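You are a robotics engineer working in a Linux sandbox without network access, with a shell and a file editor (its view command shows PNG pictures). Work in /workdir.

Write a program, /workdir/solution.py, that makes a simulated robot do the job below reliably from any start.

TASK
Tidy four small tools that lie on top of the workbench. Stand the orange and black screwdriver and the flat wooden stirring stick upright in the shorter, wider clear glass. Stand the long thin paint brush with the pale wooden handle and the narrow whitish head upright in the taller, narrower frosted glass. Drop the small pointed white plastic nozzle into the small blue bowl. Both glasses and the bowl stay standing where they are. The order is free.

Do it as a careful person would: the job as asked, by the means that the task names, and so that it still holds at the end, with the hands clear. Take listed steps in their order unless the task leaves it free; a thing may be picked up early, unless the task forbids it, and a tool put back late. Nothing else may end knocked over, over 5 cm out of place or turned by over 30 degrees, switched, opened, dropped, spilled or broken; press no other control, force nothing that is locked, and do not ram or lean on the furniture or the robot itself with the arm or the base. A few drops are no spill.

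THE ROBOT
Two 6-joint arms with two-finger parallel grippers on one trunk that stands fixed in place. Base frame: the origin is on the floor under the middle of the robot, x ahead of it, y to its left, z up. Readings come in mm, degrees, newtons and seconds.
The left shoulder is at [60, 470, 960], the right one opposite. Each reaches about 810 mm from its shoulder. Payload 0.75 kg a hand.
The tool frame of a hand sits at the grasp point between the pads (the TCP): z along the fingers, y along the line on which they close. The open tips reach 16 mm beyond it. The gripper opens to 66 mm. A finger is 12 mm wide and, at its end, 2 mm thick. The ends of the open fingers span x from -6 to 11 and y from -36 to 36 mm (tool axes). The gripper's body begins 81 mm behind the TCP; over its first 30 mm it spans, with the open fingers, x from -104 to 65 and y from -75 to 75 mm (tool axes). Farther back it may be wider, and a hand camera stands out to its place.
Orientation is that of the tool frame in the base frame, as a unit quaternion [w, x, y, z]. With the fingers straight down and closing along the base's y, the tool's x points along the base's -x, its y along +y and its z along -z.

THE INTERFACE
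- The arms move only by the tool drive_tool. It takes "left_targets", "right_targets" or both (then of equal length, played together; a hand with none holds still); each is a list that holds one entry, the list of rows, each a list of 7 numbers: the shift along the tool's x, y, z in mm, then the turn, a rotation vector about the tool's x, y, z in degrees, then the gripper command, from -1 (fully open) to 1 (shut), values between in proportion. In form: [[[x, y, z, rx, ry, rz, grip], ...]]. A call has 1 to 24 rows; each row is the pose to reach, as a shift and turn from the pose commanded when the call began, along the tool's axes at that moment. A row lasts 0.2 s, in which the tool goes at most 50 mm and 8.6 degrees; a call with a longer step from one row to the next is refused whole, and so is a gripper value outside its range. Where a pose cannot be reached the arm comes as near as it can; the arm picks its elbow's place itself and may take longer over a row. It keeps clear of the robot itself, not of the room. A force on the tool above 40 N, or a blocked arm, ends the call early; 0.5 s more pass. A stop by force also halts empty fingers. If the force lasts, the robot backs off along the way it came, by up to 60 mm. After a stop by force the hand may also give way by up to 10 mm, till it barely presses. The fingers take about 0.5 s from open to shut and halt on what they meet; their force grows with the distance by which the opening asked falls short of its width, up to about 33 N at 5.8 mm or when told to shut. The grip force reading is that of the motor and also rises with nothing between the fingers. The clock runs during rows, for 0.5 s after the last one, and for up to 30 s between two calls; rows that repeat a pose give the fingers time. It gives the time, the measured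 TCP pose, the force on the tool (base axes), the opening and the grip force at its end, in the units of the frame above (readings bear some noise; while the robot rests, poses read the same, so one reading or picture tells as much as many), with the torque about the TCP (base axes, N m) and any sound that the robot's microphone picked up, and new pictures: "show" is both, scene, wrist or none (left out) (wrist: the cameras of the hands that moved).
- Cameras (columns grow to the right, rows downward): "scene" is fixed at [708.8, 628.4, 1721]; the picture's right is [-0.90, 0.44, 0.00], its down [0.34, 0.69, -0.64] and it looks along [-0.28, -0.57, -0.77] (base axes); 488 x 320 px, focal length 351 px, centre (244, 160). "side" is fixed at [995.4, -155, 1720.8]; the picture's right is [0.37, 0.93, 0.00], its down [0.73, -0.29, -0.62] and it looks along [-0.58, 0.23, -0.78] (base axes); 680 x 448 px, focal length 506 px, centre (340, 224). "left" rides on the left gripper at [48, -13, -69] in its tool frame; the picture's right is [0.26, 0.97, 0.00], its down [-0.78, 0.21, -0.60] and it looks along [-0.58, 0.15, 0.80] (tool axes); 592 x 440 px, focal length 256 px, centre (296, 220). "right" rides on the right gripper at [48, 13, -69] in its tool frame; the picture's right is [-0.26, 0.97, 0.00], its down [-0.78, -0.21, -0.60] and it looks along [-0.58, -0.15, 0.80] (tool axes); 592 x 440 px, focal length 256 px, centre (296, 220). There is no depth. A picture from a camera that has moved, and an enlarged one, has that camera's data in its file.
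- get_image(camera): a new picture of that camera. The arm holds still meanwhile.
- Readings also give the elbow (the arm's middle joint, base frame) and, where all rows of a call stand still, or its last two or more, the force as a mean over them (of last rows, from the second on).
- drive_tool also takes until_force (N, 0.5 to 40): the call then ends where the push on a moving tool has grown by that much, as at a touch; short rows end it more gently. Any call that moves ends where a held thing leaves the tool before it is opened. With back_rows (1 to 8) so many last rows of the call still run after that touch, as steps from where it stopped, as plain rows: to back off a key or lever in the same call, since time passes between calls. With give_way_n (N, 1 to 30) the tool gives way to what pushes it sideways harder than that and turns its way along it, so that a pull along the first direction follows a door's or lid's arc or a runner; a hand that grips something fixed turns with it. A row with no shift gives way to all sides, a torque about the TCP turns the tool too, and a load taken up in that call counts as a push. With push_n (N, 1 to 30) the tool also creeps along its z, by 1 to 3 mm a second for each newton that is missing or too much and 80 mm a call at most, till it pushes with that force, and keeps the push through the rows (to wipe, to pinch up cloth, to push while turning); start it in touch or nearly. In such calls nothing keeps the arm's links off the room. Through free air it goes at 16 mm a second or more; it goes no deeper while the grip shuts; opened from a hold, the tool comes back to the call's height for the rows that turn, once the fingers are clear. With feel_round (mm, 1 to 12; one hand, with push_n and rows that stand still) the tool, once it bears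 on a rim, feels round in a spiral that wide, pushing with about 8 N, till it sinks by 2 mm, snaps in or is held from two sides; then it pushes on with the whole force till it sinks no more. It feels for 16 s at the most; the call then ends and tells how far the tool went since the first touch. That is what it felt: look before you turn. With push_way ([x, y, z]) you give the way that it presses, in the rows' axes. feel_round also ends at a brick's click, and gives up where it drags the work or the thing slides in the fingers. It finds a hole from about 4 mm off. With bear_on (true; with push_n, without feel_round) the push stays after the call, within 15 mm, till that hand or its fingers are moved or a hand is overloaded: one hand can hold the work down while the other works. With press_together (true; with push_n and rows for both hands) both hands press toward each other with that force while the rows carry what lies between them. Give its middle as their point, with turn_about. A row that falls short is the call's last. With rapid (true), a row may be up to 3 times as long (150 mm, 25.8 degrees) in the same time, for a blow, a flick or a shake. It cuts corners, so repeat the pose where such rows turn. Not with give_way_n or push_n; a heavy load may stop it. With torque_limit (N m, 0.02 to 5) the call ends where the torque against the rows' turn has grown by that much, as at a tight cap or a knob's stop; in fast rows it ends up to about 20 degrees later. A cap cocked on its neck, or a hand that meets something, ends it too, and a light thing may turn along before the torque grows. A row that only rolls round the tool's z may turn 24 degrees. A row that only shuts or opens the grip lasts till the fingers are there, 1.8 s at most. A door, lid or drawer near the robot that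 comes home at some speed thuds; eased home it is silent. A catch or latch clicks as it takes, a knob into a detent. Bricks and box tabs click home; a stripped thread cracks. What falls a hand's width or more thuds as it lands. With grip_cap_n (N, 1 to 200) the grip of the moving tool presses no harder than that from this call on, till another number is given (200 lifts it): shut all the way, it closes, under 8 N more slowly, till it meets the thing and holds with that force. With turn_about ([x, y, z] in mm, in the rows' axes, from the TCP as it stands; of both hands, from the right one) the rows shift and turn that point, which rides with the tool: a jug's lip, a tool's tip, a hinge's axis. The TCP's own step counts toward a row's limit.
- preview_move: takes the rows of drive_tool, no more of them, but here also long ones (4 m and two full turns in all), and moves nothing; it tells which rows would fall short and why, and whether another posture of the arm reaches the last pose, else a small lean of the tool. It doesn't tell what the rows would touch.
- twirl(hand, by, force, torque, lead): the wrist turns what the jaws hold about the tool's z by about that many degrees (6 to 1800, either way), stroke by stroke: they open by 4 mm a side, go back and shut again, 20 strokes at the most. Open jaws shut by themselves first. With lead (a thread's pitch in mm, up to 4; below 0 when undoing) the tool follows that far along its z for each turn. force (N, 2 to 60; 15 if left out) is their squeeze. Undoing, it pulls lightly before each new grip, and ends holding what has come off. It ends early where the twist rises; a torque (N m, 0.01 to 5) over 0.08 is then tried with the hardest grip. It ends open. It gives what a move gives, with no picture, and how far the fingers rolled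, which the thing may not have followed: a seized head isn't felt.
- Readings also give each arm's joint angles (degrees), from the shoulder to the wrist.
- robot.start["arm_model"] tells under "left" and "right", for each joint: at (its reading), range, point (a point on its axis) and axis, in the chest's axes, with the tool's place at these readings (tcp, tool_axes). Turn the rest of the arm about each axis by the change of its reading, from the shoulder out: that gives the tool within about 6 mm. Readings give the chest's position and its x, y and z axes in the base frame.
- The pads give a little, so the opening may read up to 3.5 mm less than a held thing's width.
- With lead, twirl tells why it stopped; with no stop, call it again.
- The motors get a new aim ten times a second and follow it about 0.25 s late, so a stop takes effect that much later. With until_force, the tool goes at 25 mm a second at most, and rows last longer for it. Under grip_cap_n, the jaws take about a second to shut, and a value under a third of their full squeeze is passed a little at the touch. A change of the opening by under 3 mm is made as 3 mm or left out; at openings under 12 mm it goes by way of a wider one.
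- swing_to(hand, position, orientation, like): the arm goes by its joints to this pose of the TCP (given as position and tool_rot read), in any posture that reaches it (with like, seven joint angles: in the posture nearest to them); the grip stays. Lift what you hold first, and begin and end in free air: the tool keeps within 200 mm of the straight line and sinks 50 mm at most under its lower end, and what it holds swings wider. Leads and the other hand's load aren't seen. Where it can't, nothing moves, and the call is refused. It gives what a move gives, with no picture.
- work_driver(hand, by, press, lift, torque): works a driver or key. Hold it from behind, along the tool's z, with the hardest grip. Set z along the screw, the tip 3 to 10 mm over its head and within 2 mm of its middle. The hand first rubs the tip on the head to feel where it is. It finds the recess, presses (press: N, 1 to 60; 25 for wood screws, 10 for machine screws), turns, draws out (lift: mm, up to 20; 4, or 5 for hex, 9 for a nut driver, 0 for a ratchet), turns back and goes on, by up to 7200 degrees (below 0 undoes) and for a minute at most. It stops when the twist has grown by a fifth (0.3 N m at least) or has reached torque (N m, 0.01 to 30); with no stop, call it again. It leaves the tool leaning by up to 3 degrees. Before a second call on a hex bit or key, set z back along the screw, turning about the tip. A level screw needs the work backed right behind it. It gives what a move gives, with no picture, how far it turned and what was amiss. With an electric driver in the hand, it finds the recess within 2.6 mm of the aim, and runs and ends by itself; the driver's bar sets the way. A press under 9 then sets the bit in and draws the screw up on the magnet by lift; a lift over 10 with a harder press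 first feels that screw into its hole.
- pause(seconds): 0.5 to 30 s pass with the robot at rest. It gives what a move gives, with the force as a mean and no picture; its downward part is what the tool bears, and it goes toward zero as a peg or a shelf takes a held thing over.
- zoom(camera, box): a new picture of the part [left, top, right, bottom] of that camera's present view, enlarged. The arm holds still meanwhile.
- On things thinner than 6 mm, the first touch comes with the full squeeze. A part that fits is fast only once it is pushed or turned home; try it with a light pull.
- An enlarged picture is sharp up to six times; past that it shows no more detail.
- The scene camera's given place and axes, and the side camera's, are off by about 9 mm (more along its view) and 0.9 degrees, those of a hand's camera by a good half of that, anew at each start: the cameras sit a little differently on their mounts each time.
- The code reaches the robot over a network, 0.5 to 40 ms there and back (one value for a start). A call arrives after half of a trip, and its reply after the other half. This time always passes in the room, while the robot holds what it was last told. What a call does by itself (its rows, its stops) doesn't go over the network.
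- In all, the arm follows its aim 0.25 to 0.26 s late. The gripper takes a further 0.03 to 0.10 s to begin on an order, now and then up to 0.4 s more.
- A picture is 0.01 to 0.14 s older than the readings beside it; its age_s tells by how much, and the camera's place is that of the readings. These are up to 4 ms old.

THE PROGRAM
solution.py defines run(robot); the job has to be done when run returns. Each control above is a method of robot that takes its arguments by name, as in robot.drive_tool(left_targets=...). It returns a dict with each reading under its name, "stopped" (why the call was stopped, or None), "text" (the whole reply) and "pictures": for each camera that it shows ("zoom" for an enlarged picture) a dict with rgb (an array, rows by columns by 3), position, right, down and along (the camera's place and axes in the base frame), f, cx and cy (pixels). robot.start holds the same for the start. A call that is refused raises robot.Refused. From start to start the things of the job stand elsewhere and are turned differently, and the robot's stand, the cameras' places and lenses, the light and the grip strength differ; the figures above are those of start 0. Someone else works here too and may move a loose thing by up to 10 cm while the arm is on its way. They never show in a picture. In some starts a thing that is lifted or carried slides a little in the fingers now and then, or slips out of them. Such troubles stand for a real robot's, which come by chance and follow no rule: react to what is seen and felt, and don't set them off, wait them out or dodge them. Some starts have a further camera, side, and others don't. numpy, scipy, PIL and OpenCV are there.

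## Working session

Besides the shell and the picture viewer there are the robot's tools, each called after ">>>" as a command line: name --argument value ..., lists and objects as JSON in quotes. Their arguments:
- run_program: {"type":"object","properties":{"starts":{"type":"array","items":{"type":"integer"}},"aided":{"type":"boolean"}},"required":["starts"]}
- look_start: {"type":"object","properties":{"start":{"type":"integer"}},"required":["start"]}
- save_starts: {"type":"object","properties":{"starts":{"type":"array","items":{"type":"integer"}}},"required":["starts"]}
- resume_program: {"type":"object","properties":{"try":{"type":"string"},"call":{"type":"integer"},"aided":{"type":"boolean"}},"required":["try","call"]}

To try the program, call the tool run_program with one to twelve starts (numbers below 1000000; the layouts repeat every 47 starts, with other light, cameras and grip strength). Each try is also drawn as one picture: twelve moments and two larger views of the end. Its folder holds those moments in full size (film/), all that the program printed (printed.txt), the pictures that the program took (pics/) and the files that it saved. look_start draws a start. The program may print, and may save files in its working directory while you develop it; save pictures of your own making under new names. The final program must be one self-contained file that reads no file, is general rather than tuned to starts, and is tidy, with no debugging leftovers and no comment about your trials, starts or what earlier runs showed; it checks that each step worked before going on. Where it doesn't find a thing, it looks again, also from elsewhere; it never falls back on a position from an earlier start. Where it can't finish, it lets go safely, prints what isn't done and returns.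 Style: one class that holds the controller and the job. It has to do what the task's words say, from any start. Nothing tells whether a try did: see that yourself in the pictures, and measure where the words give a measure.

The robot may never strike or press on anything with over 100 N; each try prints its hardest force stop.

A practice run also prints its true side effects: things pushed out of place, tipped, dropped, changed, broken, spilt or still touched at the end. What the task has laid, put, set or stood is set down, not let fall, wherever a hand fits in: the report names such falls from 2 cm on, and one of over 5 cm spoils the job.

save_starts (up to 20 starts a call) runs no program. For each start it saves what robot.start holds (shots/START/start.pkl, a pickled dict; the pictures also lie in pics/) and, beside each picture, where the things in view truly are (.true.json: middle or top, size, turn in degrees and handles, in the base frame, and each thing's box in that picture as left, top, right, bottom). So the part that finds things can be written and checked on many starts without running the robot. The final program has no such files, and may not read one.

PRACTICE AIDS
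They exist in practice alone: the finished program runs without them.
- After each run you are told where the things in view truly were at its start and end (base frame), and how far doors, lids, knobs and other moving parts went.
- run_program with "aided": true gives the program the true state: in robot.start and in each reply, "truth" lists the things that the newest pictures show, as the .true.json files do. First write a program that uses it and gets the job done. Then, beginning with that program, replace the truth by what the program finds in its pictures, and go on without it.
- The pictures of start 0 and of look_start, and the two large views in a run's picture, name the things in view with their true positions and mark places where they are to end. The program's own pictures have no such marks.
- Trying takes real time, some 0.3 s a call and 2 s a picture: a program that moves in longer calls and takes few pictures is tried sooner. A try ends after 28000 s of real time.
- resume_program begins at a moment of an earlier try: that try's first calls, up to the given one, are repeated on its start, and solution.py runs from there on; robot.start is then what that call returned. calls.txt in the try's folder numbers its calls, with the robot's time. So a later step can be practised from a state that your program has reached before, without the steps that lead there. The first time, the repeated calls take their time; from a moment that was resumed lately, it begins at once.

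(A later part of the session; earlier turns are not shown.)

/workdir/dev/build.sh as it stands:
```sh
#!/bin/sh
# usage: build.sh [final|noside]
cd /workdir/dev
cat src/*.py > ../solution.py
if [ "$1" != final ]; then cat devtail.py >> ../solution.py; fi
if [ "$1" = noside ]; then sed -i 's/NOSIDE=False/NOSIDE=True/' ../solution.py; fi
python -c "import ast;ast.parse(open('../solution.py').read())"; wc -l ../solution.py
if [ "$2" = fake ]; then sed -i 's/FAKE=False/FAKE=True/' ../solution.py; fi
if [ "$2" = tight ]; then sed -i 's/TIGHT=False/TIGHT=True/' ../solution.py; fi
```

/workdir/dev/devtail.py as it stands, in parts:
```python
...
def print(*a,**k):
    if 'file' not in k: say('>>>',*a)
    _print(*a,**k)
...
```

```bash
cd /workdir/dev; cp -r src src_v9; sh build.sh side; python -c "print([(s,s%47) for s in (1458,1462,1465,1469,1473,1476,1480,1484,1488,1492)])"; cat sum.py
```

```text
1868 ../solution.py
[(1458, 1), (1462, 5), (1465, 8), (1469, 12), (1473, 16), (1476, 19), (1480, 23), (1484, 27), (1488, 31), (1492, 35)]
"""usage: sum.py RUNPREFIX : one line of margins per try"""
import sys,glob,re,numpy as np
for d in sorted(glob.glob(f'/workdir/runs/{sys.argv[1]}_start*'),key=lambda s:int(s.split('start')[1])):
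    L=open(d+'/dev.log').read().split('\n'); name=None; E={}; Q={}; nv=9; F={}; first={}
    for l in L:
        m=re.search(r'PICK (\w+)',l)
        if m: name=m[1]; n=0
        m=re.search(r'load (\w+) \d+ (\w+) q ([\d. ]+) d .*err \[(.*)\]',l)
        if m:
            n+=1
            if n>1: E.setdefault(name,[]).append(np.array(m[4].split(),float)); Q.setdefault(name,[]).append(max(map(float,m[3].split()))); nv=min(nv,len(m[2]))
        m=re.search(r'find ([a-z ]+?) True (done)? .*?(q.*) err',l)
        if m:
            q=max(float(x) for x in re.findall(r'q(-?[\d.]+)',m[3]))
            if m[2]: F[m[1]]=min(F.get(m[1],9),q)
            else: first.setdefault(m[1],q)
    off=np.median(np.concatenate([v for k,v in E.items() if k!='nozzle']),0)
    f=np.array([l.split()[9:12] for l in open(d+'/force.txt')],float)
    print(d.split('start')[1].rjust(3),'held err/q',' '.join('%s%.0f/%.2f'%(k[:2],np.linalg.norm(np.array(v)-off,axis=1).max(),min(Q[k])) for k,v in sorted(E.items())),'views',nv,'| first',' '.join('%s%.0f'%(k[:2],100*v) for k,v in first.items()),'| in',' '.join('%s%.0f'%(k[:2],100*v) for k,v in sorted(F.items())),'| F%.0f'%np.linalg.norm(f,axis=1).max(),'noalign',sum('align' in l and 'False' in l for l in L))
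```

>>> run_program --starts '[1458,1462,1465,1469,1473,1476,1480,1484,1488,1492]' --aided true

```text
start 1458: the program ran to its end; ended at 358 s after 369 calls; force stops 0; side effects: none; picture: runs/032_start1458/film.png
truly, at the start (base frame, mm): sash brush middle [410.0, 354.0, 923.0], turned -178.0 degrees; frosted glass middle [579.0, 246.0, 938.0], turned 22.0 degrees; cross screwdriver middle [363.0, 238.0, 895.0], turned -19.0 degrees; drinking glass middle [462.0, 104.0, 929.0], turned -79.0 degrees; stirring stick middle [432.0, -10.0, 882.0], turned 175.0 degrees; cartridge nozzle middle [543.0, -144.0, 887.0], turned -127.0 degrees; small bowl middle [662.0, -176.0, 902.0], turned 80.0 degrees; cordless driver bit middle [370.0, 412.0, 908.0], turned to -0.5 degrees (shut 0.0, open 360.0); cordless driver direction switch middle [496.0, 398.0, 907.0], slid to 0.0 (shut 0.0, open 14.0)
truly, at the end (base frame, mm): sash brush middle [598.0, 250.0, 1027.0], turned 111.0 degrees; frosted glass middle [579.0, 246.0, 938.0], turned 22.0 degrees; cross screwdriver middle [464.0, 107.0, 993.0], turned 168.0 degrees; drinking glass middle [462.0, 104.0, 929.0], turned -79.0 degrees; stirring stick middle [427.0, 100.0, 1031.0], turned -174.0 degrees; cartridge nozzle middle [672.0, -191.0, 891.0], turned -130.0 degrees; small bowl middle [662.0, -176.0, 902.0], turned 80.0 degrees; cordless driver bit middle [370.0, 412.0, 908.0], turned to -0.5 degrees (shut 0.0, open 360.0); cordless driver trigger middle [447.0, 476.0, 909.0], slid to -0.0 (shut 0.0, open 8.0); cordless driver middle [459.0, 485.0, 909.0], turned -170.0 degrees; battery pack A middle [457.0, 593.0, 911.0], turned -170.0 degrees; cordless driver direction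 switch middle [496.0, 398.0, 907.0], slid to 0.0 (shut 0.0, open 14.0); battery pack A latch middle [497.0, 603.0, 911.0], turned to 0.0 degrees (shut 0.0, open 60.0)
truly, parts that move: cordless driver bit turns from 0 (shut) to 360 (open) degrees: -0.5 at the start, -0.5 to -0.5 on the way, -0.5 at the end; cordless driver direction switch slides from 0 (shut) to 14 (open) mm: 0 at the start, 0 to 0 on the way, 0 at the end; cordless driver trigger slides from 0 (shut) to 8 (open) mm: -0 at the start, -0 to -0 on the way, -0 at the end; battery pack A latch turns from 0 (shut) to 60 (open) degrees: 0 at the start, 0 to 0 on the way, 0 at the end; heat gun switch slides from 0 (shut) to 14 (open) mm: 0 at the start, 0 to 0 on the way, 0 at the end
the nozzle is in the bowl
the screwdriver is in the clear glass
the stick is in the clear glass
the brush is in the frosted glass

start 1462: the program ran to its end; ended at 355 s after 379 calls; force stops 0; side effects: none; picture: runs/032_start1462/film.png
truly, at the start (base frame, mm): sash brush middle [359.0, 360.0, 922.0], turned -178.0 degrees; frosted glass middle [529.0, 299.0, 938.0], turned 131.0 degrees; cross screwdriver middle [304.0, 172.0, 895.0], turned 17.0 degrees; drinking glass middle [525.0, 73.0, 929.0], turned -115.0 degrees; stirring stick middle [420.0, -10.0, 882.0], turned 0.0 degrees; cartridge nozzle middle [275.0, -101.0, 887.0], turned 11.0 degrees; small bowl middle [626.0, -162.0, 902.0], turned 48.0 degrees; cordless driver bit middle [320.0, 412.0, 908.0], turned to -0.5 degrees (shut 0.0, open 360.0); cordless driver direction switch middle [446.0, 398.0, 907.0], slid to 0.0 (shut 0.0, open 14.0); cordless driver trigger middle [397.0, 476.0, 909.0], slid to -0.0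 (shut 0.0, open 8.0); cordless driver middle [409.0, 485.0, 909.0], turned -170.0 degrees
truly, at the end (base frame, mm): sash brush middle [546.0, 308.0, 1027.0], turned 124.0 degrees; frosted glass middle [529.0, 299.0, 938.0], turned 131.0 degrees; cross screwdriver middle [527.0, 72.0, 993.0], turned 176.0 degrees; drinking glass middle [525.0, 73.0, 929.0], turned -115.0 degrees; stirring stick middle [490.0, 77.0, 1031.0], turned -11.0 degrees; cartridge nozzle middle [614.0, -150.0, 891.0], turned -138.0 degrees; small bowl middle [626.0, -162.0, 902.0], turned 48.0 degrees; cordless driver bit middle [320.0, 412.0, 908.0], turned to -0.5 degrees (shut 0.0, open 360.0); cordless driver trigger middle [397.0, 476.0, 909.0], slid to -0.0 (shut 0.0, open 8.0); cordless driver middle [409.0, 485.0, 909.0], turned -170.0 degrees; battery pack A middle [407.0, 593.0, 911.0], turned -170.0 degrees; cordless driver direction switch middle [446.0, 398.0, 907.0], slid to 0.0 (shut 0.0, open 14.0); battery pack A latch middle [447.0, 603.0, 911.0], turned to 0.0 degrees (shut 0.0, open 60.0)
truly, parts that move: cordless driver bit turns from 0 (shut) to 360 (open) degrees: -0.5 at the start, -0.5 to -0.5 on the way, -0.5 at the end; cordless driver direction switch slides from 0 (shut) to 14 (open) mm: 0 at the start, 0 to 0 on the way, 0 at the end; cordless driver trigger slides from 0 (shut) to 8 (open) mm: -0 at the start, -0 to -0 on the way, -0 at the end; battery pack A latch turns from 0 (shut) to 60 (open) degrees: 0 at the start, 0 to 0 on the way, 0 at the end; heat gun switch slides from 0 (shut) to 14 (open) mm: 0 at the start, 0 to 0 on the way, 0 at the end
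the nozzle is in the bowl
the screwdriver is in the clear glass
the stick is in the clear glass
the brush is in the frosted glass

start 1465: the program ran to its end; ended at 349 s after 409 calls; force stops 0; side effects: none; picture: runs/032_start1465/film.png
truly, at the start (base frame, mm): sash brush middle [459.0, 310.0, 922.0], turned -178.0 degrees; frosted glass middle [672.0, 280.0, 938.0], turned -17.0 degrees; cross screwdriver middle [446.0, 150.0, 895.0], turned 163.0 degrees; drinking glass middle [467.0, 22.0, 929.0], turned -117.0 degrees; stirring stick middle [520.0, -60.0, 882.0], turned 0.0 degrees; cartridge nozzle middle [394.0, -155.0, 887.0], turned -100.0 degrees; small bowl middle [638.0, -179.0, 902.0], turned 60.0 degrees; cordless driver bit middle [420.0, 362.0, 908.0], turned to -0.5 degrees (shut 0.0, open 360.0); cordless driver direction switch middle [546.0, 348.0, 907.0], slid to 0.0 (shut 0.0, open 14.0); cordless driver trigger middle [497.0, 426.0, 909.0], slid to -0.0 (shut 0.0, open 8.0); cordless driver middle [509.0, 435.0, 909.0], turned -170.0 degrees
truly, at the end (base frame, mm): sash brush middle [653.0, 283.0, 1028.0], turned 108.0 degrees; frosted glass middle [672.0, 280.0, 938.0], turned -17.0 degrees; cross screwdriver middle [468.0, 21.0, 993.0], turned 173.0 degrees; drinking glass middle [467.0, 22.0, 929.0], turned -117.0 degrees; stirring stick middle [441.0, 0.0, 1031.0], turned 39.0 degrees; cartridge nozzle middle [644.0, -194.0, 891.0], turned -156.0 degrees; small bowl middle [638.0, -179.0, 902.0], turned 60.0 degrees; cordless driver bit middle [420.0, 362.0, 908.0], turned to -0.5 degrees (shut 0.0, open 360.0); cordless driver trigger middle [497.0, 426.0, 909.0], slid to -0.0 (shut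 0.0, open 8.0); battery pack A middle [507.0, 543.0, 911.0], turned -170.0 degrees; cordless driver middle [509.0, 435.0, 909.0], turned -170.0 degrees; battery pack A latch middle [547.0, 553.0, 911.0], turned to 0.0 degrees (shut 0.0, open 60.0); cordless driver direction switch middle [546.0, 348.0, 907.0], slid to 0.0 (shut 0.0, open 14.0)
truly, parts that move: cordless driver bit turns from 0 (shut) to 360 (open) degrees: -0.5 at the start, -0.5 to -0.5 on the way, -0.5 at the end; cordless driver direction switch slides from 0 (shut) to 14 (open) mm: 0 at the start, 0 to 0 on the way, 0 at the end; cordless driver trigger slides from 0 (shut) to 8 (open) mm: -0 at the start, -0 to -0 on the way, -0 at the end; battery pack A latch turns from 0 (shut) to 60 (open) degrees: 0 at the start, 0 to 0 on the way, 0 at the end; heat gun switch slides from 0 (shut) to 14 (open) mm: 0 at the start, 0 to 0 on the way, 0 at the end
the nozzle is in the bowl
the screwdriver is in the clear glass
the stick is in the clear glass
the brush is in the frosted glass

start 1469: the program ran to its end; ended at 345 s after 351 calls; force stops 0; side effects: none; picture: runs/032_start1469/film.png
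truly, at the start (base frame, mm): sash brush middle [460.0, 357.0, 930.0], turned -179.0 degrees; frosted glass middle [558.0, 296.0, 938.0], turned -51.0 degrees; cross screwdriver middle [404.0, 171.0, 895.0], turned -138.0 degrees; drinking glass middle [568.0, 157.0, 929.0], turned -123.0 degrees; stirring stick middle [464.0, -15.0, 882.0], turned -172.0 degrees; cartridge nozzle middle [421.0, -164.0, 887.0], turned 143.0 degrees; small bowl middle [651.0, -127.0, 902.0], turned 86.0 degrees; cordless driver bit middle [420.0, 412.0, 908.0], turned to -0.5 degrees (shut 0.0, open 360.0); cordless driver direction switch middle [546.0, 398.0, 907.0], slid to 0.0 (shut 0.0, open 14.0); cordless driver trigger middle [497.0, 476.0, 909.0], slid to -0.0 (shut 0.0, open 8.0); cordless driver middle [509.0, 485.0, 909.0], turned -170.0 degrees
truly, at the end (base frame, mm): sash brush middle [570.0, 312.0, 1027.0], turned 118.0 degrees; frosted glass middle [558.0, 296.0, 938.0], turned -51.0 degrees; cross screwdriver middle [570.0, 154.0, 993.0], turned -170.0 degrees; drinking glass middle [568.0, 157.0, 929.0], turned -123.0 degrees; stirring stick middle [528.0, 158.0, 1029.0], turned 180.0 degrees; cartridge nozzle middle [644.0, -132.0, 892.0], turned -160.0 degrees; small bowl middle [651.0, -127.0, 902.0], turned 86.0 degrees; cordless driver bit middle [420.0, 412.0, 908.0], turned to -0.5 degrees (shut 0.0, open 360.0); cordless driver trigger middle [497.0, 476.0, 909.0], slid to -0.0 (shut 0.0, open 8.0); cordless driver middle [509.0, 485.0, 909.0], turned -170.0 degrees; battery pack A middle [507.0, 593.0, 911.0], turned -170.0 degrees; cordless driver direction switch middle [546.0, 398.0, 907.0], slid to 0.0 (shut 0.0, open 14.0); battery pack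 A latch middle [547.0, 603.0, 911.0], turned to 0.0 degrees (shut 0.0, open 60.0)
truly, parts that move: cordless driver bit turns from 0 (shut) to 360 (open) degrees: -0.5 at the start, -0.5 to -0.5 on the way, -0.5 at the end; cordless driver direction switch slides from 0 (shut) to 14 (open) mm: 0 at the start, 0 to 0 on the way, 0 at the end; cordless driver trigger slides from 0 (shut) to 8 (open) mm: -0 at the start, -0 to -0 on the way, -0 at the end; battery pack A latch turns from 0 (shut) to 60 (open) degrees: 0 at the start, 0 to 0 on the way, 0 at the end; heat gun switch slides from 0 (shut) to 14 (open) mm: 0 at the start, 0 to 0 on the way, 0 at the end
the nozzle is in the bowl
the screwdriver is in the clear glass
the stick is in the clear glass
the brush is in the frosted glass

start 1473: the program ran to its end; ended at 357 s after 356 calls; force stops 0; side effects: none; picture: runs/032_start1473/film.png
truly, at the start (base frame, mm): sash brush middle [409.0, 360.0, 922.0], turned -178.0 degrees; frosted glass middle [629.0, 310.0, 938.0], turned -63.0 degrees; cross screwdriver middle [515.0, 158.0, 895.0], turned 170.0 degrees; drinking glass middle [466.0, 64.0, 929.0], turned -176.0 degrees; stirring stick middle [470.0, -10.0, 882.0], turned 0.0 degrees; cartridge nozzle middle [372.0, -54.0, 887.0], turned 20.0 degrees; small bowl middle [558.0, -126.0, 902.0], turned 111.0 degrees; cordless driver bit middle [370.0, 412.0, 908.0], turned to -0.5 degrees (shut 0.0, open 360.0); cordless driver direction switch middle [496.0, 398.0, 907.0], slid to 0.0 (shut 0.0, open 14.0); cordless driver trigger middle [447.0, 476.0, 909.0], slid to -0.0 (shut 0.0, open 8.0); cordless driver middle [459.0, 485.0, 909.0], turned -170.0 degrees
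truly, at the end (base frame, mm): sash brush middle [612.0, 318.0, 1027.0], turned 118.0 degrees; frosted glass middle [629.0, 310.0, 938.0], turned -63.0 degrees; cross screwdriver middle [468.0, 67.0, 993.0], turned 121.0 degrees; drinking glass middle [466.0, 64.0, 929.0], turned -176.0 degrees; stirring stick middle [438.0, 47.0, 1032.0], turned 31.0 degrees; cartridge nozzle middle [565.0, -127.0, 891.0], turned -99.0 degrees; small bowl middle [558.0, -126.0, 902.0], turned 111.0 degrees; cordless driver bit middle [370.0, 412.0, 908.0], turned to -0.5 degrees (shut 0.0, open 360.0); cordless driver trigger middle [447.0, 476.0, 909.0], slid to -0.0 (shut 0.0, open 8.0); cordless driver middle [459.0, 485.0, 909.0], turned -170.0 degrees; battery pack A middle [457.0, 593.0, 911.0], turned -170.0 degrees; cordless driver direction switch middle [496.0, 398.0, 907.0], slid to 0.0 (shut 0.0, open 14.0); battery pack A latch middle [497.0, 603.0, 911.0], turned to 0.0 degrees (shut 0.0, open 60.0)
truly, parts that move: cordless driver bit turns from 0 (shut) to 360 (open) degrees: -0.5 at the start, -0.5 to -0.5 on the way, -0.5 at the end; cordless driver direction switch slides from 0 (shut) to 14 (open) mm: 0 at the start, 0 to 0 on the way, 0 at the end; cordless driver trigger slides from 0 (shut) to 8 (open) mm: -0 at the start, -0 to -0 on the way, -0 at the end; battery pack A latch turns from 0 (shut) to 60 (open) degrees: 0 at the start, 0 to 0 on the way, 0 at the end; heat gun switch slides from 0 (shut) to 14 (open) mm: 0 at the start, 0 to 0 on the way, 0 at the end
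the nozzle is in the bowl
the screwdriver is in the clear glass
the stick is in the clear glass
the brush is in the frosted glass

start 1476: the program ran to its end; ended at 368 s after 380 calls; force stops 0; side effects: none; picture: runs/032_start1476/film.png
truly, at the start (base frame, mm): sash brush middle [412.0, 354.0, 924.0], turned -173.0 degrees; frosted glass middle [594.0, 316.0, 938.0], turned 127.0 degrees; cross screwdriver middle [378.0, 206.0, 895.0], turned 26.0 degrees; drinking glass middle [442.0, 69.0, 929.0], turned 119.0 degrees; stirring stick middle [428.0, -26.0, 882.0], turned -179.0 degrees; cartridge nozzle middle [462.0, -167.0, 887.0], turned 63.0 degrees; small bowl middle [583.0, -161.0, 902.0], turned 171.0 degrees; cordless driver bit middle [370.0, 412.0, 908.0], turned to -0.5 degrees (shut 0.0, open 360.0); cordless driver direction switch middle [496.0, 398.0, 907.0], slid to 0.0 (shut 0.0, open 14.0); cordless driver trigger middle [447.0, 476.0, 909.0], slid to -0.0 (shut 0.0, open 8.0); cordless driver middle [459.0, 485.0, 909.0], turned -170.0 degrees
truly, at the end (base frame, mm): sash brush middle [612.0, 323.0, 1028.0], turned 139.0 degrees; frosted glass middle [594.0, 316.0, 938.0], turned 127.0 degrees; cross screwdriver middle [445.0, 71.0, 993.0], turned 175.0 degrees; drinking glass middle [442.0, 69.0, 929.0], turned 119.0 degrees; stirring stick middle [406.0, 54.0, 1029.0], turned -159.0 degrees; cartridge nozzle middle [587.0, -150.0, 889.0], turned 173.0 degrees; small bowl middle [583.0, -161.0, 902.0], turned 171.0 degrees; cordless driver bit middle [370.0, 412.0, 908.0], turned to -0.5 degrees (shut 0.0, open 360.0); cordless driver trigger middle [447.0, 476.0, 909.0], slid to -0.0 (shut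 0.0, open 8.0); cordless driver middle [459.0, 485.0, 909.0], turned -170.0 degrees; battery pack A middle [457.0, 593.0, 911.0], turned -170.0 degrees; cordless driver direction switch middle [496.0, 398.0, 907.0], slid to 0.0 (shut 0.0, open 14.0)
truly, parts that move: cordless driver bit turns from 0 (shut) to 360 (open) degrees: -0.5 at the start, -0.5 to -0.5 on the way, -0.5 at the end; cordless driver direction switch slides from 0 (shut) to 14 (open) mm: 0 at the start, 0 to 0 on the way, 0 at the end; cordless driver trigger slides from 0 (shut) to 8 (open) mm: -0 at the start, -0 to -0 on the way, -0 at the end; battery pack A latch turns from 0 (shut) to 60 (open) degrees: 0 at the start, 0 to 0 on the way, 0 at the end; heat gun switch slides from 0 (shut) to 14 (open) mm: 0 at the start, 0 to 0 on the way, 0 at the end
the nozzle has been moved
the nozzle is in the bowl
the screwdriver is in the clear glass
the stick is in the clear glass
the brush is in the frosted glass

start 1480: the program ran to its end; ended at 382 s after 374 calls; force stops 0; side effects: none; picture: runs/032_start1480/film.png
truly, at the start (base frame, mm): sash brush middle [409.0, 360.0, 922.0], turned -178.0 degrees; frosted glass middle [553.0, 336.0, 938.0], turned 105.0 degrees; cross screwdriver middle [418.0, 191.0, 895.0], turned 152.0 degrees; drinking glass middle [594.0, 125.0, 929.0], turned -150.0 degrees; stirring stick middle [470.0, -10.0, 882.0], turned 0.0 degrees; cartridge nozzle middle [396.0, -99.0, 887.0], turned -81.0 degrees; small bowl middle [562.0, -126.0, 902.0], turned -4.0 degrees; cordless driver bit middle [370.0, 412.0, 908.0], turned to -0.5 degrees (shut 0.0, open 360.0); cordless driver direction switch middle [496.0, 398.0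, 907.0], slid to 0.0 (shut 0.0, open 14.0); cordless driver trigger middle [447.0, 476.0, 909.0], slid to -0.0 (shut 0.0, open 8.0); cordless driver middle [459.0, 485.0, 909.0], turned -170.0 degrees
truly, at the end (base frame, mm): sash brush middle [562.0, 354.0, 1027.0], turned 127.0 degrees; frosted glass middle [553.0, 336.0, 938.0], turned 105.0 degrees; cross screwdriver middle [597.0, 126.0, 993.0], turned -160.0 degrees; drinking glass middle [594.0, 125.0, 929.0], turned -150.0 degrees; stirring stick middle [555.0, 128.0, 1029.0], turned -4.0 degrees; cartridge nozzle middle [568.0, -137.0, 889.0], turned -128.0 degrees; small bowl middle [562.0, -126.0, 902.0], turned -4.0 degrees; cordless driver bit middle [370.0, 412.0, 908.0], turned to -0.5 degrees (shut 0.0, open 360.0); cordless driver trigger middle [447.0, 476.0, 909.0], slid to -0.0 (shut 0.0, open 8.0); cordless driver middle [459.0, 485.0, 909.0], turned -170.0 degrees; battery pack A middle [457.0, 593.0, 911.0], turned -170.0 degrees; cordless driver direction switch middle [496.0, 398.0, 907.0], slid to 0.0 (shut 0.0, open 14.0); battery pack A latch middle [497.0, 603.0, 911.0], turned to 0.0 degrees (shut 0.0, open 60.0)
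truly, parts that move: cordless driver bit turns from 0 (shut) to 360 (open) degrees: -0.5 at the start, -0.5 to -0.5 on the way, -0.5 at the end; cordless driver direction switch slides from 0 (shut) to 14 (open) mm: 0 at the start, 0 to 0 on the way, 0 at the end; cordless driver trigger slides from 0 (shut) to 8 (open) mm: -0 at the start, -0 to -0 on the way, -0 at the end; battery pack A latch turns from 0 (shut) to 60 (open) degrees: 0 at the start, 0 to 0 on the way, 0 at the end; heat gun switch slides from 0 (shut) to 14 (open) mm: 0 at the start, 0 to 0 on the way, 0 at the end
the nozzle has been moved
the nozzle is in the bowl
the screwdriver is in the clear glass
the stick is in the clear glass
the brush is in the frosted glass

start 1484: the program ran to its end; ended at 398 s after 429 calls; force stops 0; side effects: none; picture: runs/032_start1484/film.png
truly, at the start (base frame, mm): sash brush middle [359.0, 360.0, 922.0], turned -178.0 degrees; frosted glass middle [580.0, 316.0, 938.0], turned -164.0 degrees; cross screwdriver middle [417.0, 168.0, 895.0], turned -171.0 degrees; drinking glass middle [474.0, 68.0, 929.0], turned -129.0 degrees; stirring stick middle [483.0, -7.0, 882.0], turned 0.0 degrees; cartridge nozzle middle [298.0, -144.0, 887.0], turned -67.0 degrees; small bowl middle [514.0, -132.0, 902.0], turned -25.0 degrees; cordless driver bit middle [320.0, 412.0, 908.0], turned to -0.5 degrees (shut 0.0, open 360.0); cordless driver direction switch middle [446.0, 398.0, 907.0], slid to 0.0 (shut 0.0, open 14.0); cordless driver trigger middle [397.0, 476.0, 909.0], slid to -0.0 (shut 0.0, open 8.0); cordless driver middle [409.0, 485.0, 909.0], turned -170.0 degrees
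truly, at the end (base frame, mm): sash brush middle [598.0, 324.0, 1027.0], turned 119.0 degrees; frosted glass middle [580.0, 316.0, 938.0], turned -164.0 degrees; cross screwdriver middle [478.0, 68.0, 993.0], turned 180.0 degrees; drinking glass middle [474.0, 68.0, 929.0], turned -129.0 degrees; stirring stick middle [433.0, 68.0, 1028.0], turned -1.0 degrees; cartridge nozzle middle [527.0, -143.0, 888.0], turned -120.0 degrees; small bowl middle [514.0, -132.0, 902.0], turned -25.0 degrees; cordless driver bit middle [320.0, 412.0, 908.0], turned to -0.5 degrees (shut 0.0, open 360.0); cordless driver trigger middle [397.0, 476.0, 909.0], slid to -0.0 (shut 0.0, open 8.0); cordless driver middle [409.0, 485.0, 909.0], turned -170.0 degrees; battery pack A middle [407.0, 593.0, 911.0], turned -170.0 degrees; cordless driver direction switch middle [446.0, 398.0, 907.0], slid to 0.0 (shut 0.0, open 14.0); battery pack A latch middle [447.0, 603.0, 911.0], turned to 0.0 degrees (shut 0.0, open 60.0)
truly, parts that move: cordless driver bit turns from 0 (shut) to 360 (open) degrees: -0.5 at the start, -0.5 to -0.5 on the way, -0.5 at the end; cordless driver direction switch slides from 0 (shut) to 14 (open) mm: 0 at the start, 0 to 0 on the way, 0 at the end; cordless driver trigger slides from 0 (shut) to 8 (open) mm: -0 at the start, -0 to -0 on the way, -0 at the end; battery pack A latch turns from 0 (shut) to 60 (open) degrees: 0 at the start, 0 to 0 on the way, 0 at the end; heat gun switch slides from 0 (shut) to 14 (open) mm: 0 at the start, 0 to 0 on the way, 0 at the end
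the nozzle is in the bowl
the screwdriver is in the clear glass
the stick is in the clear glass
the brush is in the frosted glass

start 1488: the program ran to its end; ended at 391 s after 402 calls; force stops 0; side effects: none; picture: runs/032_start1488/film.png
truly, at the start (base frame, mm): sash brush middle [409.0, 360.0, 922.0], turned -178.0 degrees; frosted glass middle [514.0, 176.0, 938.0], turned -144.0 degrees; cross screwdriver middle [338.0, 161.0, 895.0], turned -166.0 degrees; drinking glass middle [580.0, 66.0, 929.0], turned 23.0 degrees; stirring stick middle [490.0, -19.0, 882.0], turned 2.0 degrees; cartridge nozzle middle [414.0, -171.0, 887.0], turned -151.0 degrees; small bowl middle [590.0, -163.0, 902.0], turned -52.0 degrees; cordless driver bit middle [370.0, 412.0, 908.0], turned to -0.5 degrees (shut 0.0, open 360.0); cordless driver direction switch middle [496.0, 398.0, 907.0], slid to 0.0 (shut 0.0, open 14.0)
truly, at the end (base frame, mm): sash brush middle [495.0, 180.0, 1028.0], turned 106.0 degrees; frosted glass middle [514.0, 176.0, 938.0], turned -144.0 degrees; cross screwdriver middle [578.0, 45.0, 992.0], turned -118.0 degrees; drinking glass middle [580.0, 66.0, 929.0], turned 23.0 degrees; stirring stick middle [554.0, 95.0, 1030.0], turned -54.0 degrees; cartridge nozzle middle [592.0, -149.0, 889.0], turned -175.0 degrees; small bowl middle [590.0, -163.0, 902.0], turned -53.0 degrees; cordless driver bit middle [370.0, 412.0, 908.0], turned to -0.5 degrees (shut 0.0, open 360.0); cordless driver trigger middle [447.0, 476.0, 909.0], slid to -0.0 (shut 0.0, open 8.0); cordless driver middle [459.0, 485.0, 909.0], turned -170.0 degrees; battery pack A middle [457.0, 593.0, 911.0], turned -170.0 degrees;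 cordless driver direction switch middle [496.0, 398.0, 907.0], slid to 0.0 (shut 0.0, open 14.0)
truly, parts that move: cordless driver bit turns from 0 (shut) to 360 (open) degrees: -0.5 at the start, -0.5 to -0.5 on the way, -0.5 at the end; cordless driver direction switch slides from 0 (shut) to 14 (open) mm: 0 at the start, 0 to 0 on the way, 0 at the end; cordless driver trigger slides from 0 (shut) to 8 (open) mm: -0 at the start, -0 to -0 on the way, -0 at the end; battery pack A latch turns from 0 (shut) to 60 (open) degrees: 0 at the start, 0 to 0 on the way, 0 at the end; heat gun switch slides from 0 (shut) to 14 (open) mm: 0 at the start, 0 to 0 on the way, 0 at the end
the nozzle has been moved
the nozzle is in the bowl
the screwdriver is in the clear glass
the stick is in the clear glass
the brush is in the frosted glass

start 1492: the program ran to its end; ended at 342 s after 329 calls; force stops 0; side effects: none; picture: runs/032_start1492/film.png
truly, at the start (base frame, mm): sash brush middle [459.0, 360.0, 922.0], turned -178.0 degrees; frosted glass middle [632.0, 325.0, 938.0], turned -150.0 degrees; cross screwdriver middle [391.0, 208.0, 895.0], turned -8.0 degrees; drinking glass middle [626.0, 78.0, 929.0], turned -7.0 degrees; stirring stick middle [471.0, -36.0, 882.0], turned 90.0 degrees; cartridge nozzle middle [426.0, -71.0, 887.0], turned -81.0 degrees; small bowl middle [612.0, -121.0, 902.0], turned -25.0 degrees; cordless driver bit middle [420.0, 412.0, 908.0], turned to -0.5 degrees (shut 0.0, open 360.0); cordless driver direction switch middle [546.0, 398.0, 907.0], slid to 0.0 (shut 0.0, open 14.0); cordless driver trigger middle [497.0, 476.0, 909.0], slid to -0.0 (shut 0.0, open 8.0); cordless driver middle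 [509.0, 485.0, 909.0], turned -170.0 degrees
truly, at the end (base frame, mm): sash brush middle [613.0, 329.0, 1027.0], turned 124.0 degrees; frosted glass middle [632.0, 325.0, 938.0], turned -150.0 degrees; cross screwdriver middle [627.0, 78.0, 993.0], turned 171.0 degrees; drinking glass middle [626.0, 78.0, 929.0], turned -7.0 degrees; stirring stick middle [588.0, 89.0, 1029.0], turned 165.0 degrees; cartridge nozzle middle [614.0, -122.0, 891.0], turned -100.0 degrees; small bowl middle [612.0, -121.0, 902.0], turned -25.0 degrees; cordless driver bit middle [420.0, 412.0, 908.0], turned to -0.5 degrees (shut 0.0, open 360.0); cordless driver trigger middle [497.0, 476.0, 909.0], slid to -0.0 (shut 0.0, open 8.0); cordless driver middle [509.0, 485.0, 909.0], turned -170.0 degrees; battery pack A middle [507.0, 593.0, 911.0], turned -170.0 degrees; cordless driver direction switch middle [546.0, 398.0, 907.0], slid to 0.0 (shut 0.0, open 14.0)
truly, parts that move: cordless driver bit turns from 0 (shut) to 360 (open) degrees: -0.5 at the start, -0.5 to -0.5 on the way, -0.5 at the end; cordless driver direction switch slides from 0 (shut) to 14 (open) mm: 0 at the start, 0 to 0 on the way, 0 at the end; cordless driver trigger slides from 0 (shut) to 8 (open) mm: -0 at the start, -0 to -0 on the way, -0 at the end; battery pack A latch turns from 0 (shut) to 60 (open) degrees: 0 at the start, 0 to 0 on the way, 0 at the end; heat gun switch slides from 0 (shut) to 14 (open) mm: 0 at the start, 0 to 0 on the way, 0 at the end
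the nozzle is in the bowl
the screwdriver is in the clear glass
the stick is in the clear glass
the brush is in the frosted glass
```

```bash
cd /workdir; python dev/sum.py 032; grep -h ">>>" runs/032_*/dev.log | grep -v " is in the" 
```

```text
1458 held err/q br2/0.50 no4/0.42 sc4/0.58 st2/0.64 views 4 | first bo81 fr57 cl70 br72 sc65 st74 no74 | in br56 no75 sc67 st65 | F29 noalign 0
1462 held err/q br2/0.47 no10/0.14 sc2/0.63 st3/0.54 views 4 | first bo85 fr63 cl63 br72 sc77 st73 no86 | in br52 no70 sc60 st54 | F26 noalign 0
1465 held err/q br3/0.49 no6/0.24 sc5/0.58 st5/0.56 views 4 | first bo82 fr51 cl70 br71 sc72 st72 no93 | in br54 no68 sc53 st65 | F25 noalign 0
1469 held err/q br2/0.49 no12/0.27 sc4/0.63 st2/0.57 views 3 | first bo83 fr57 cl71 br68 sc54 st72 no89 | in br52 no75 sc63 st54 | F29 noalign 2
1473 held err/q br1/0.44 no8/0.32 sc5/0.64 st1/0.59 views 4 | first bo86 fr53 cl64 br74 sc71 st71 no92 | in br51 no60 sc63 st63 | F30 noalign 3
1476 held err/q br2/0.45 no6/0.40 sc4/0.62 st2/0.57 views 4 | first bo85 fr57 cl70 br73 sc65 st73 no87 | in br48 no81 sc63 st57 | F28 noalign 0
1480 held err/q br2/0.45 no5/0.21 sc2/0.55 st2/0.57 views 4 | first bo84 fr56 cl58 br72 sc71 st73 no88 | in br53 no84 sc54 st51 | F29 noalign 0
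1484 held err/q br2/0.41 no5/0.37 sc3/0.61 st11/0.52 views 3 | first bo84 fr58 cl65 br71 sc67 st68 no76 | in br59 no84 sc56 st55 | F26 noalign 4
1488 held err/q br2/0.45 no6/0.46 sc4/0.65 st2/0.56 views 4 | first bo80 fr57 cl66 br72 sc76 st72 no90 | in br44 no76 sc51 st61 | F30 noalign 0
1492 held err/q br2/0.55 no8/0.35 sc3/0.63 st3/0.52 views 4 | first bo83 fr54 cl66 br73 sc65 st77 no89 | in br49 no62 sc60 st53 | F31 noalign 0
[36 t57 c33] >>> the nozzle has been moved
[36 t59 c32] >>> the nozzle has been moved
[33 t56 c31] >>> the nozzle has been moved
```

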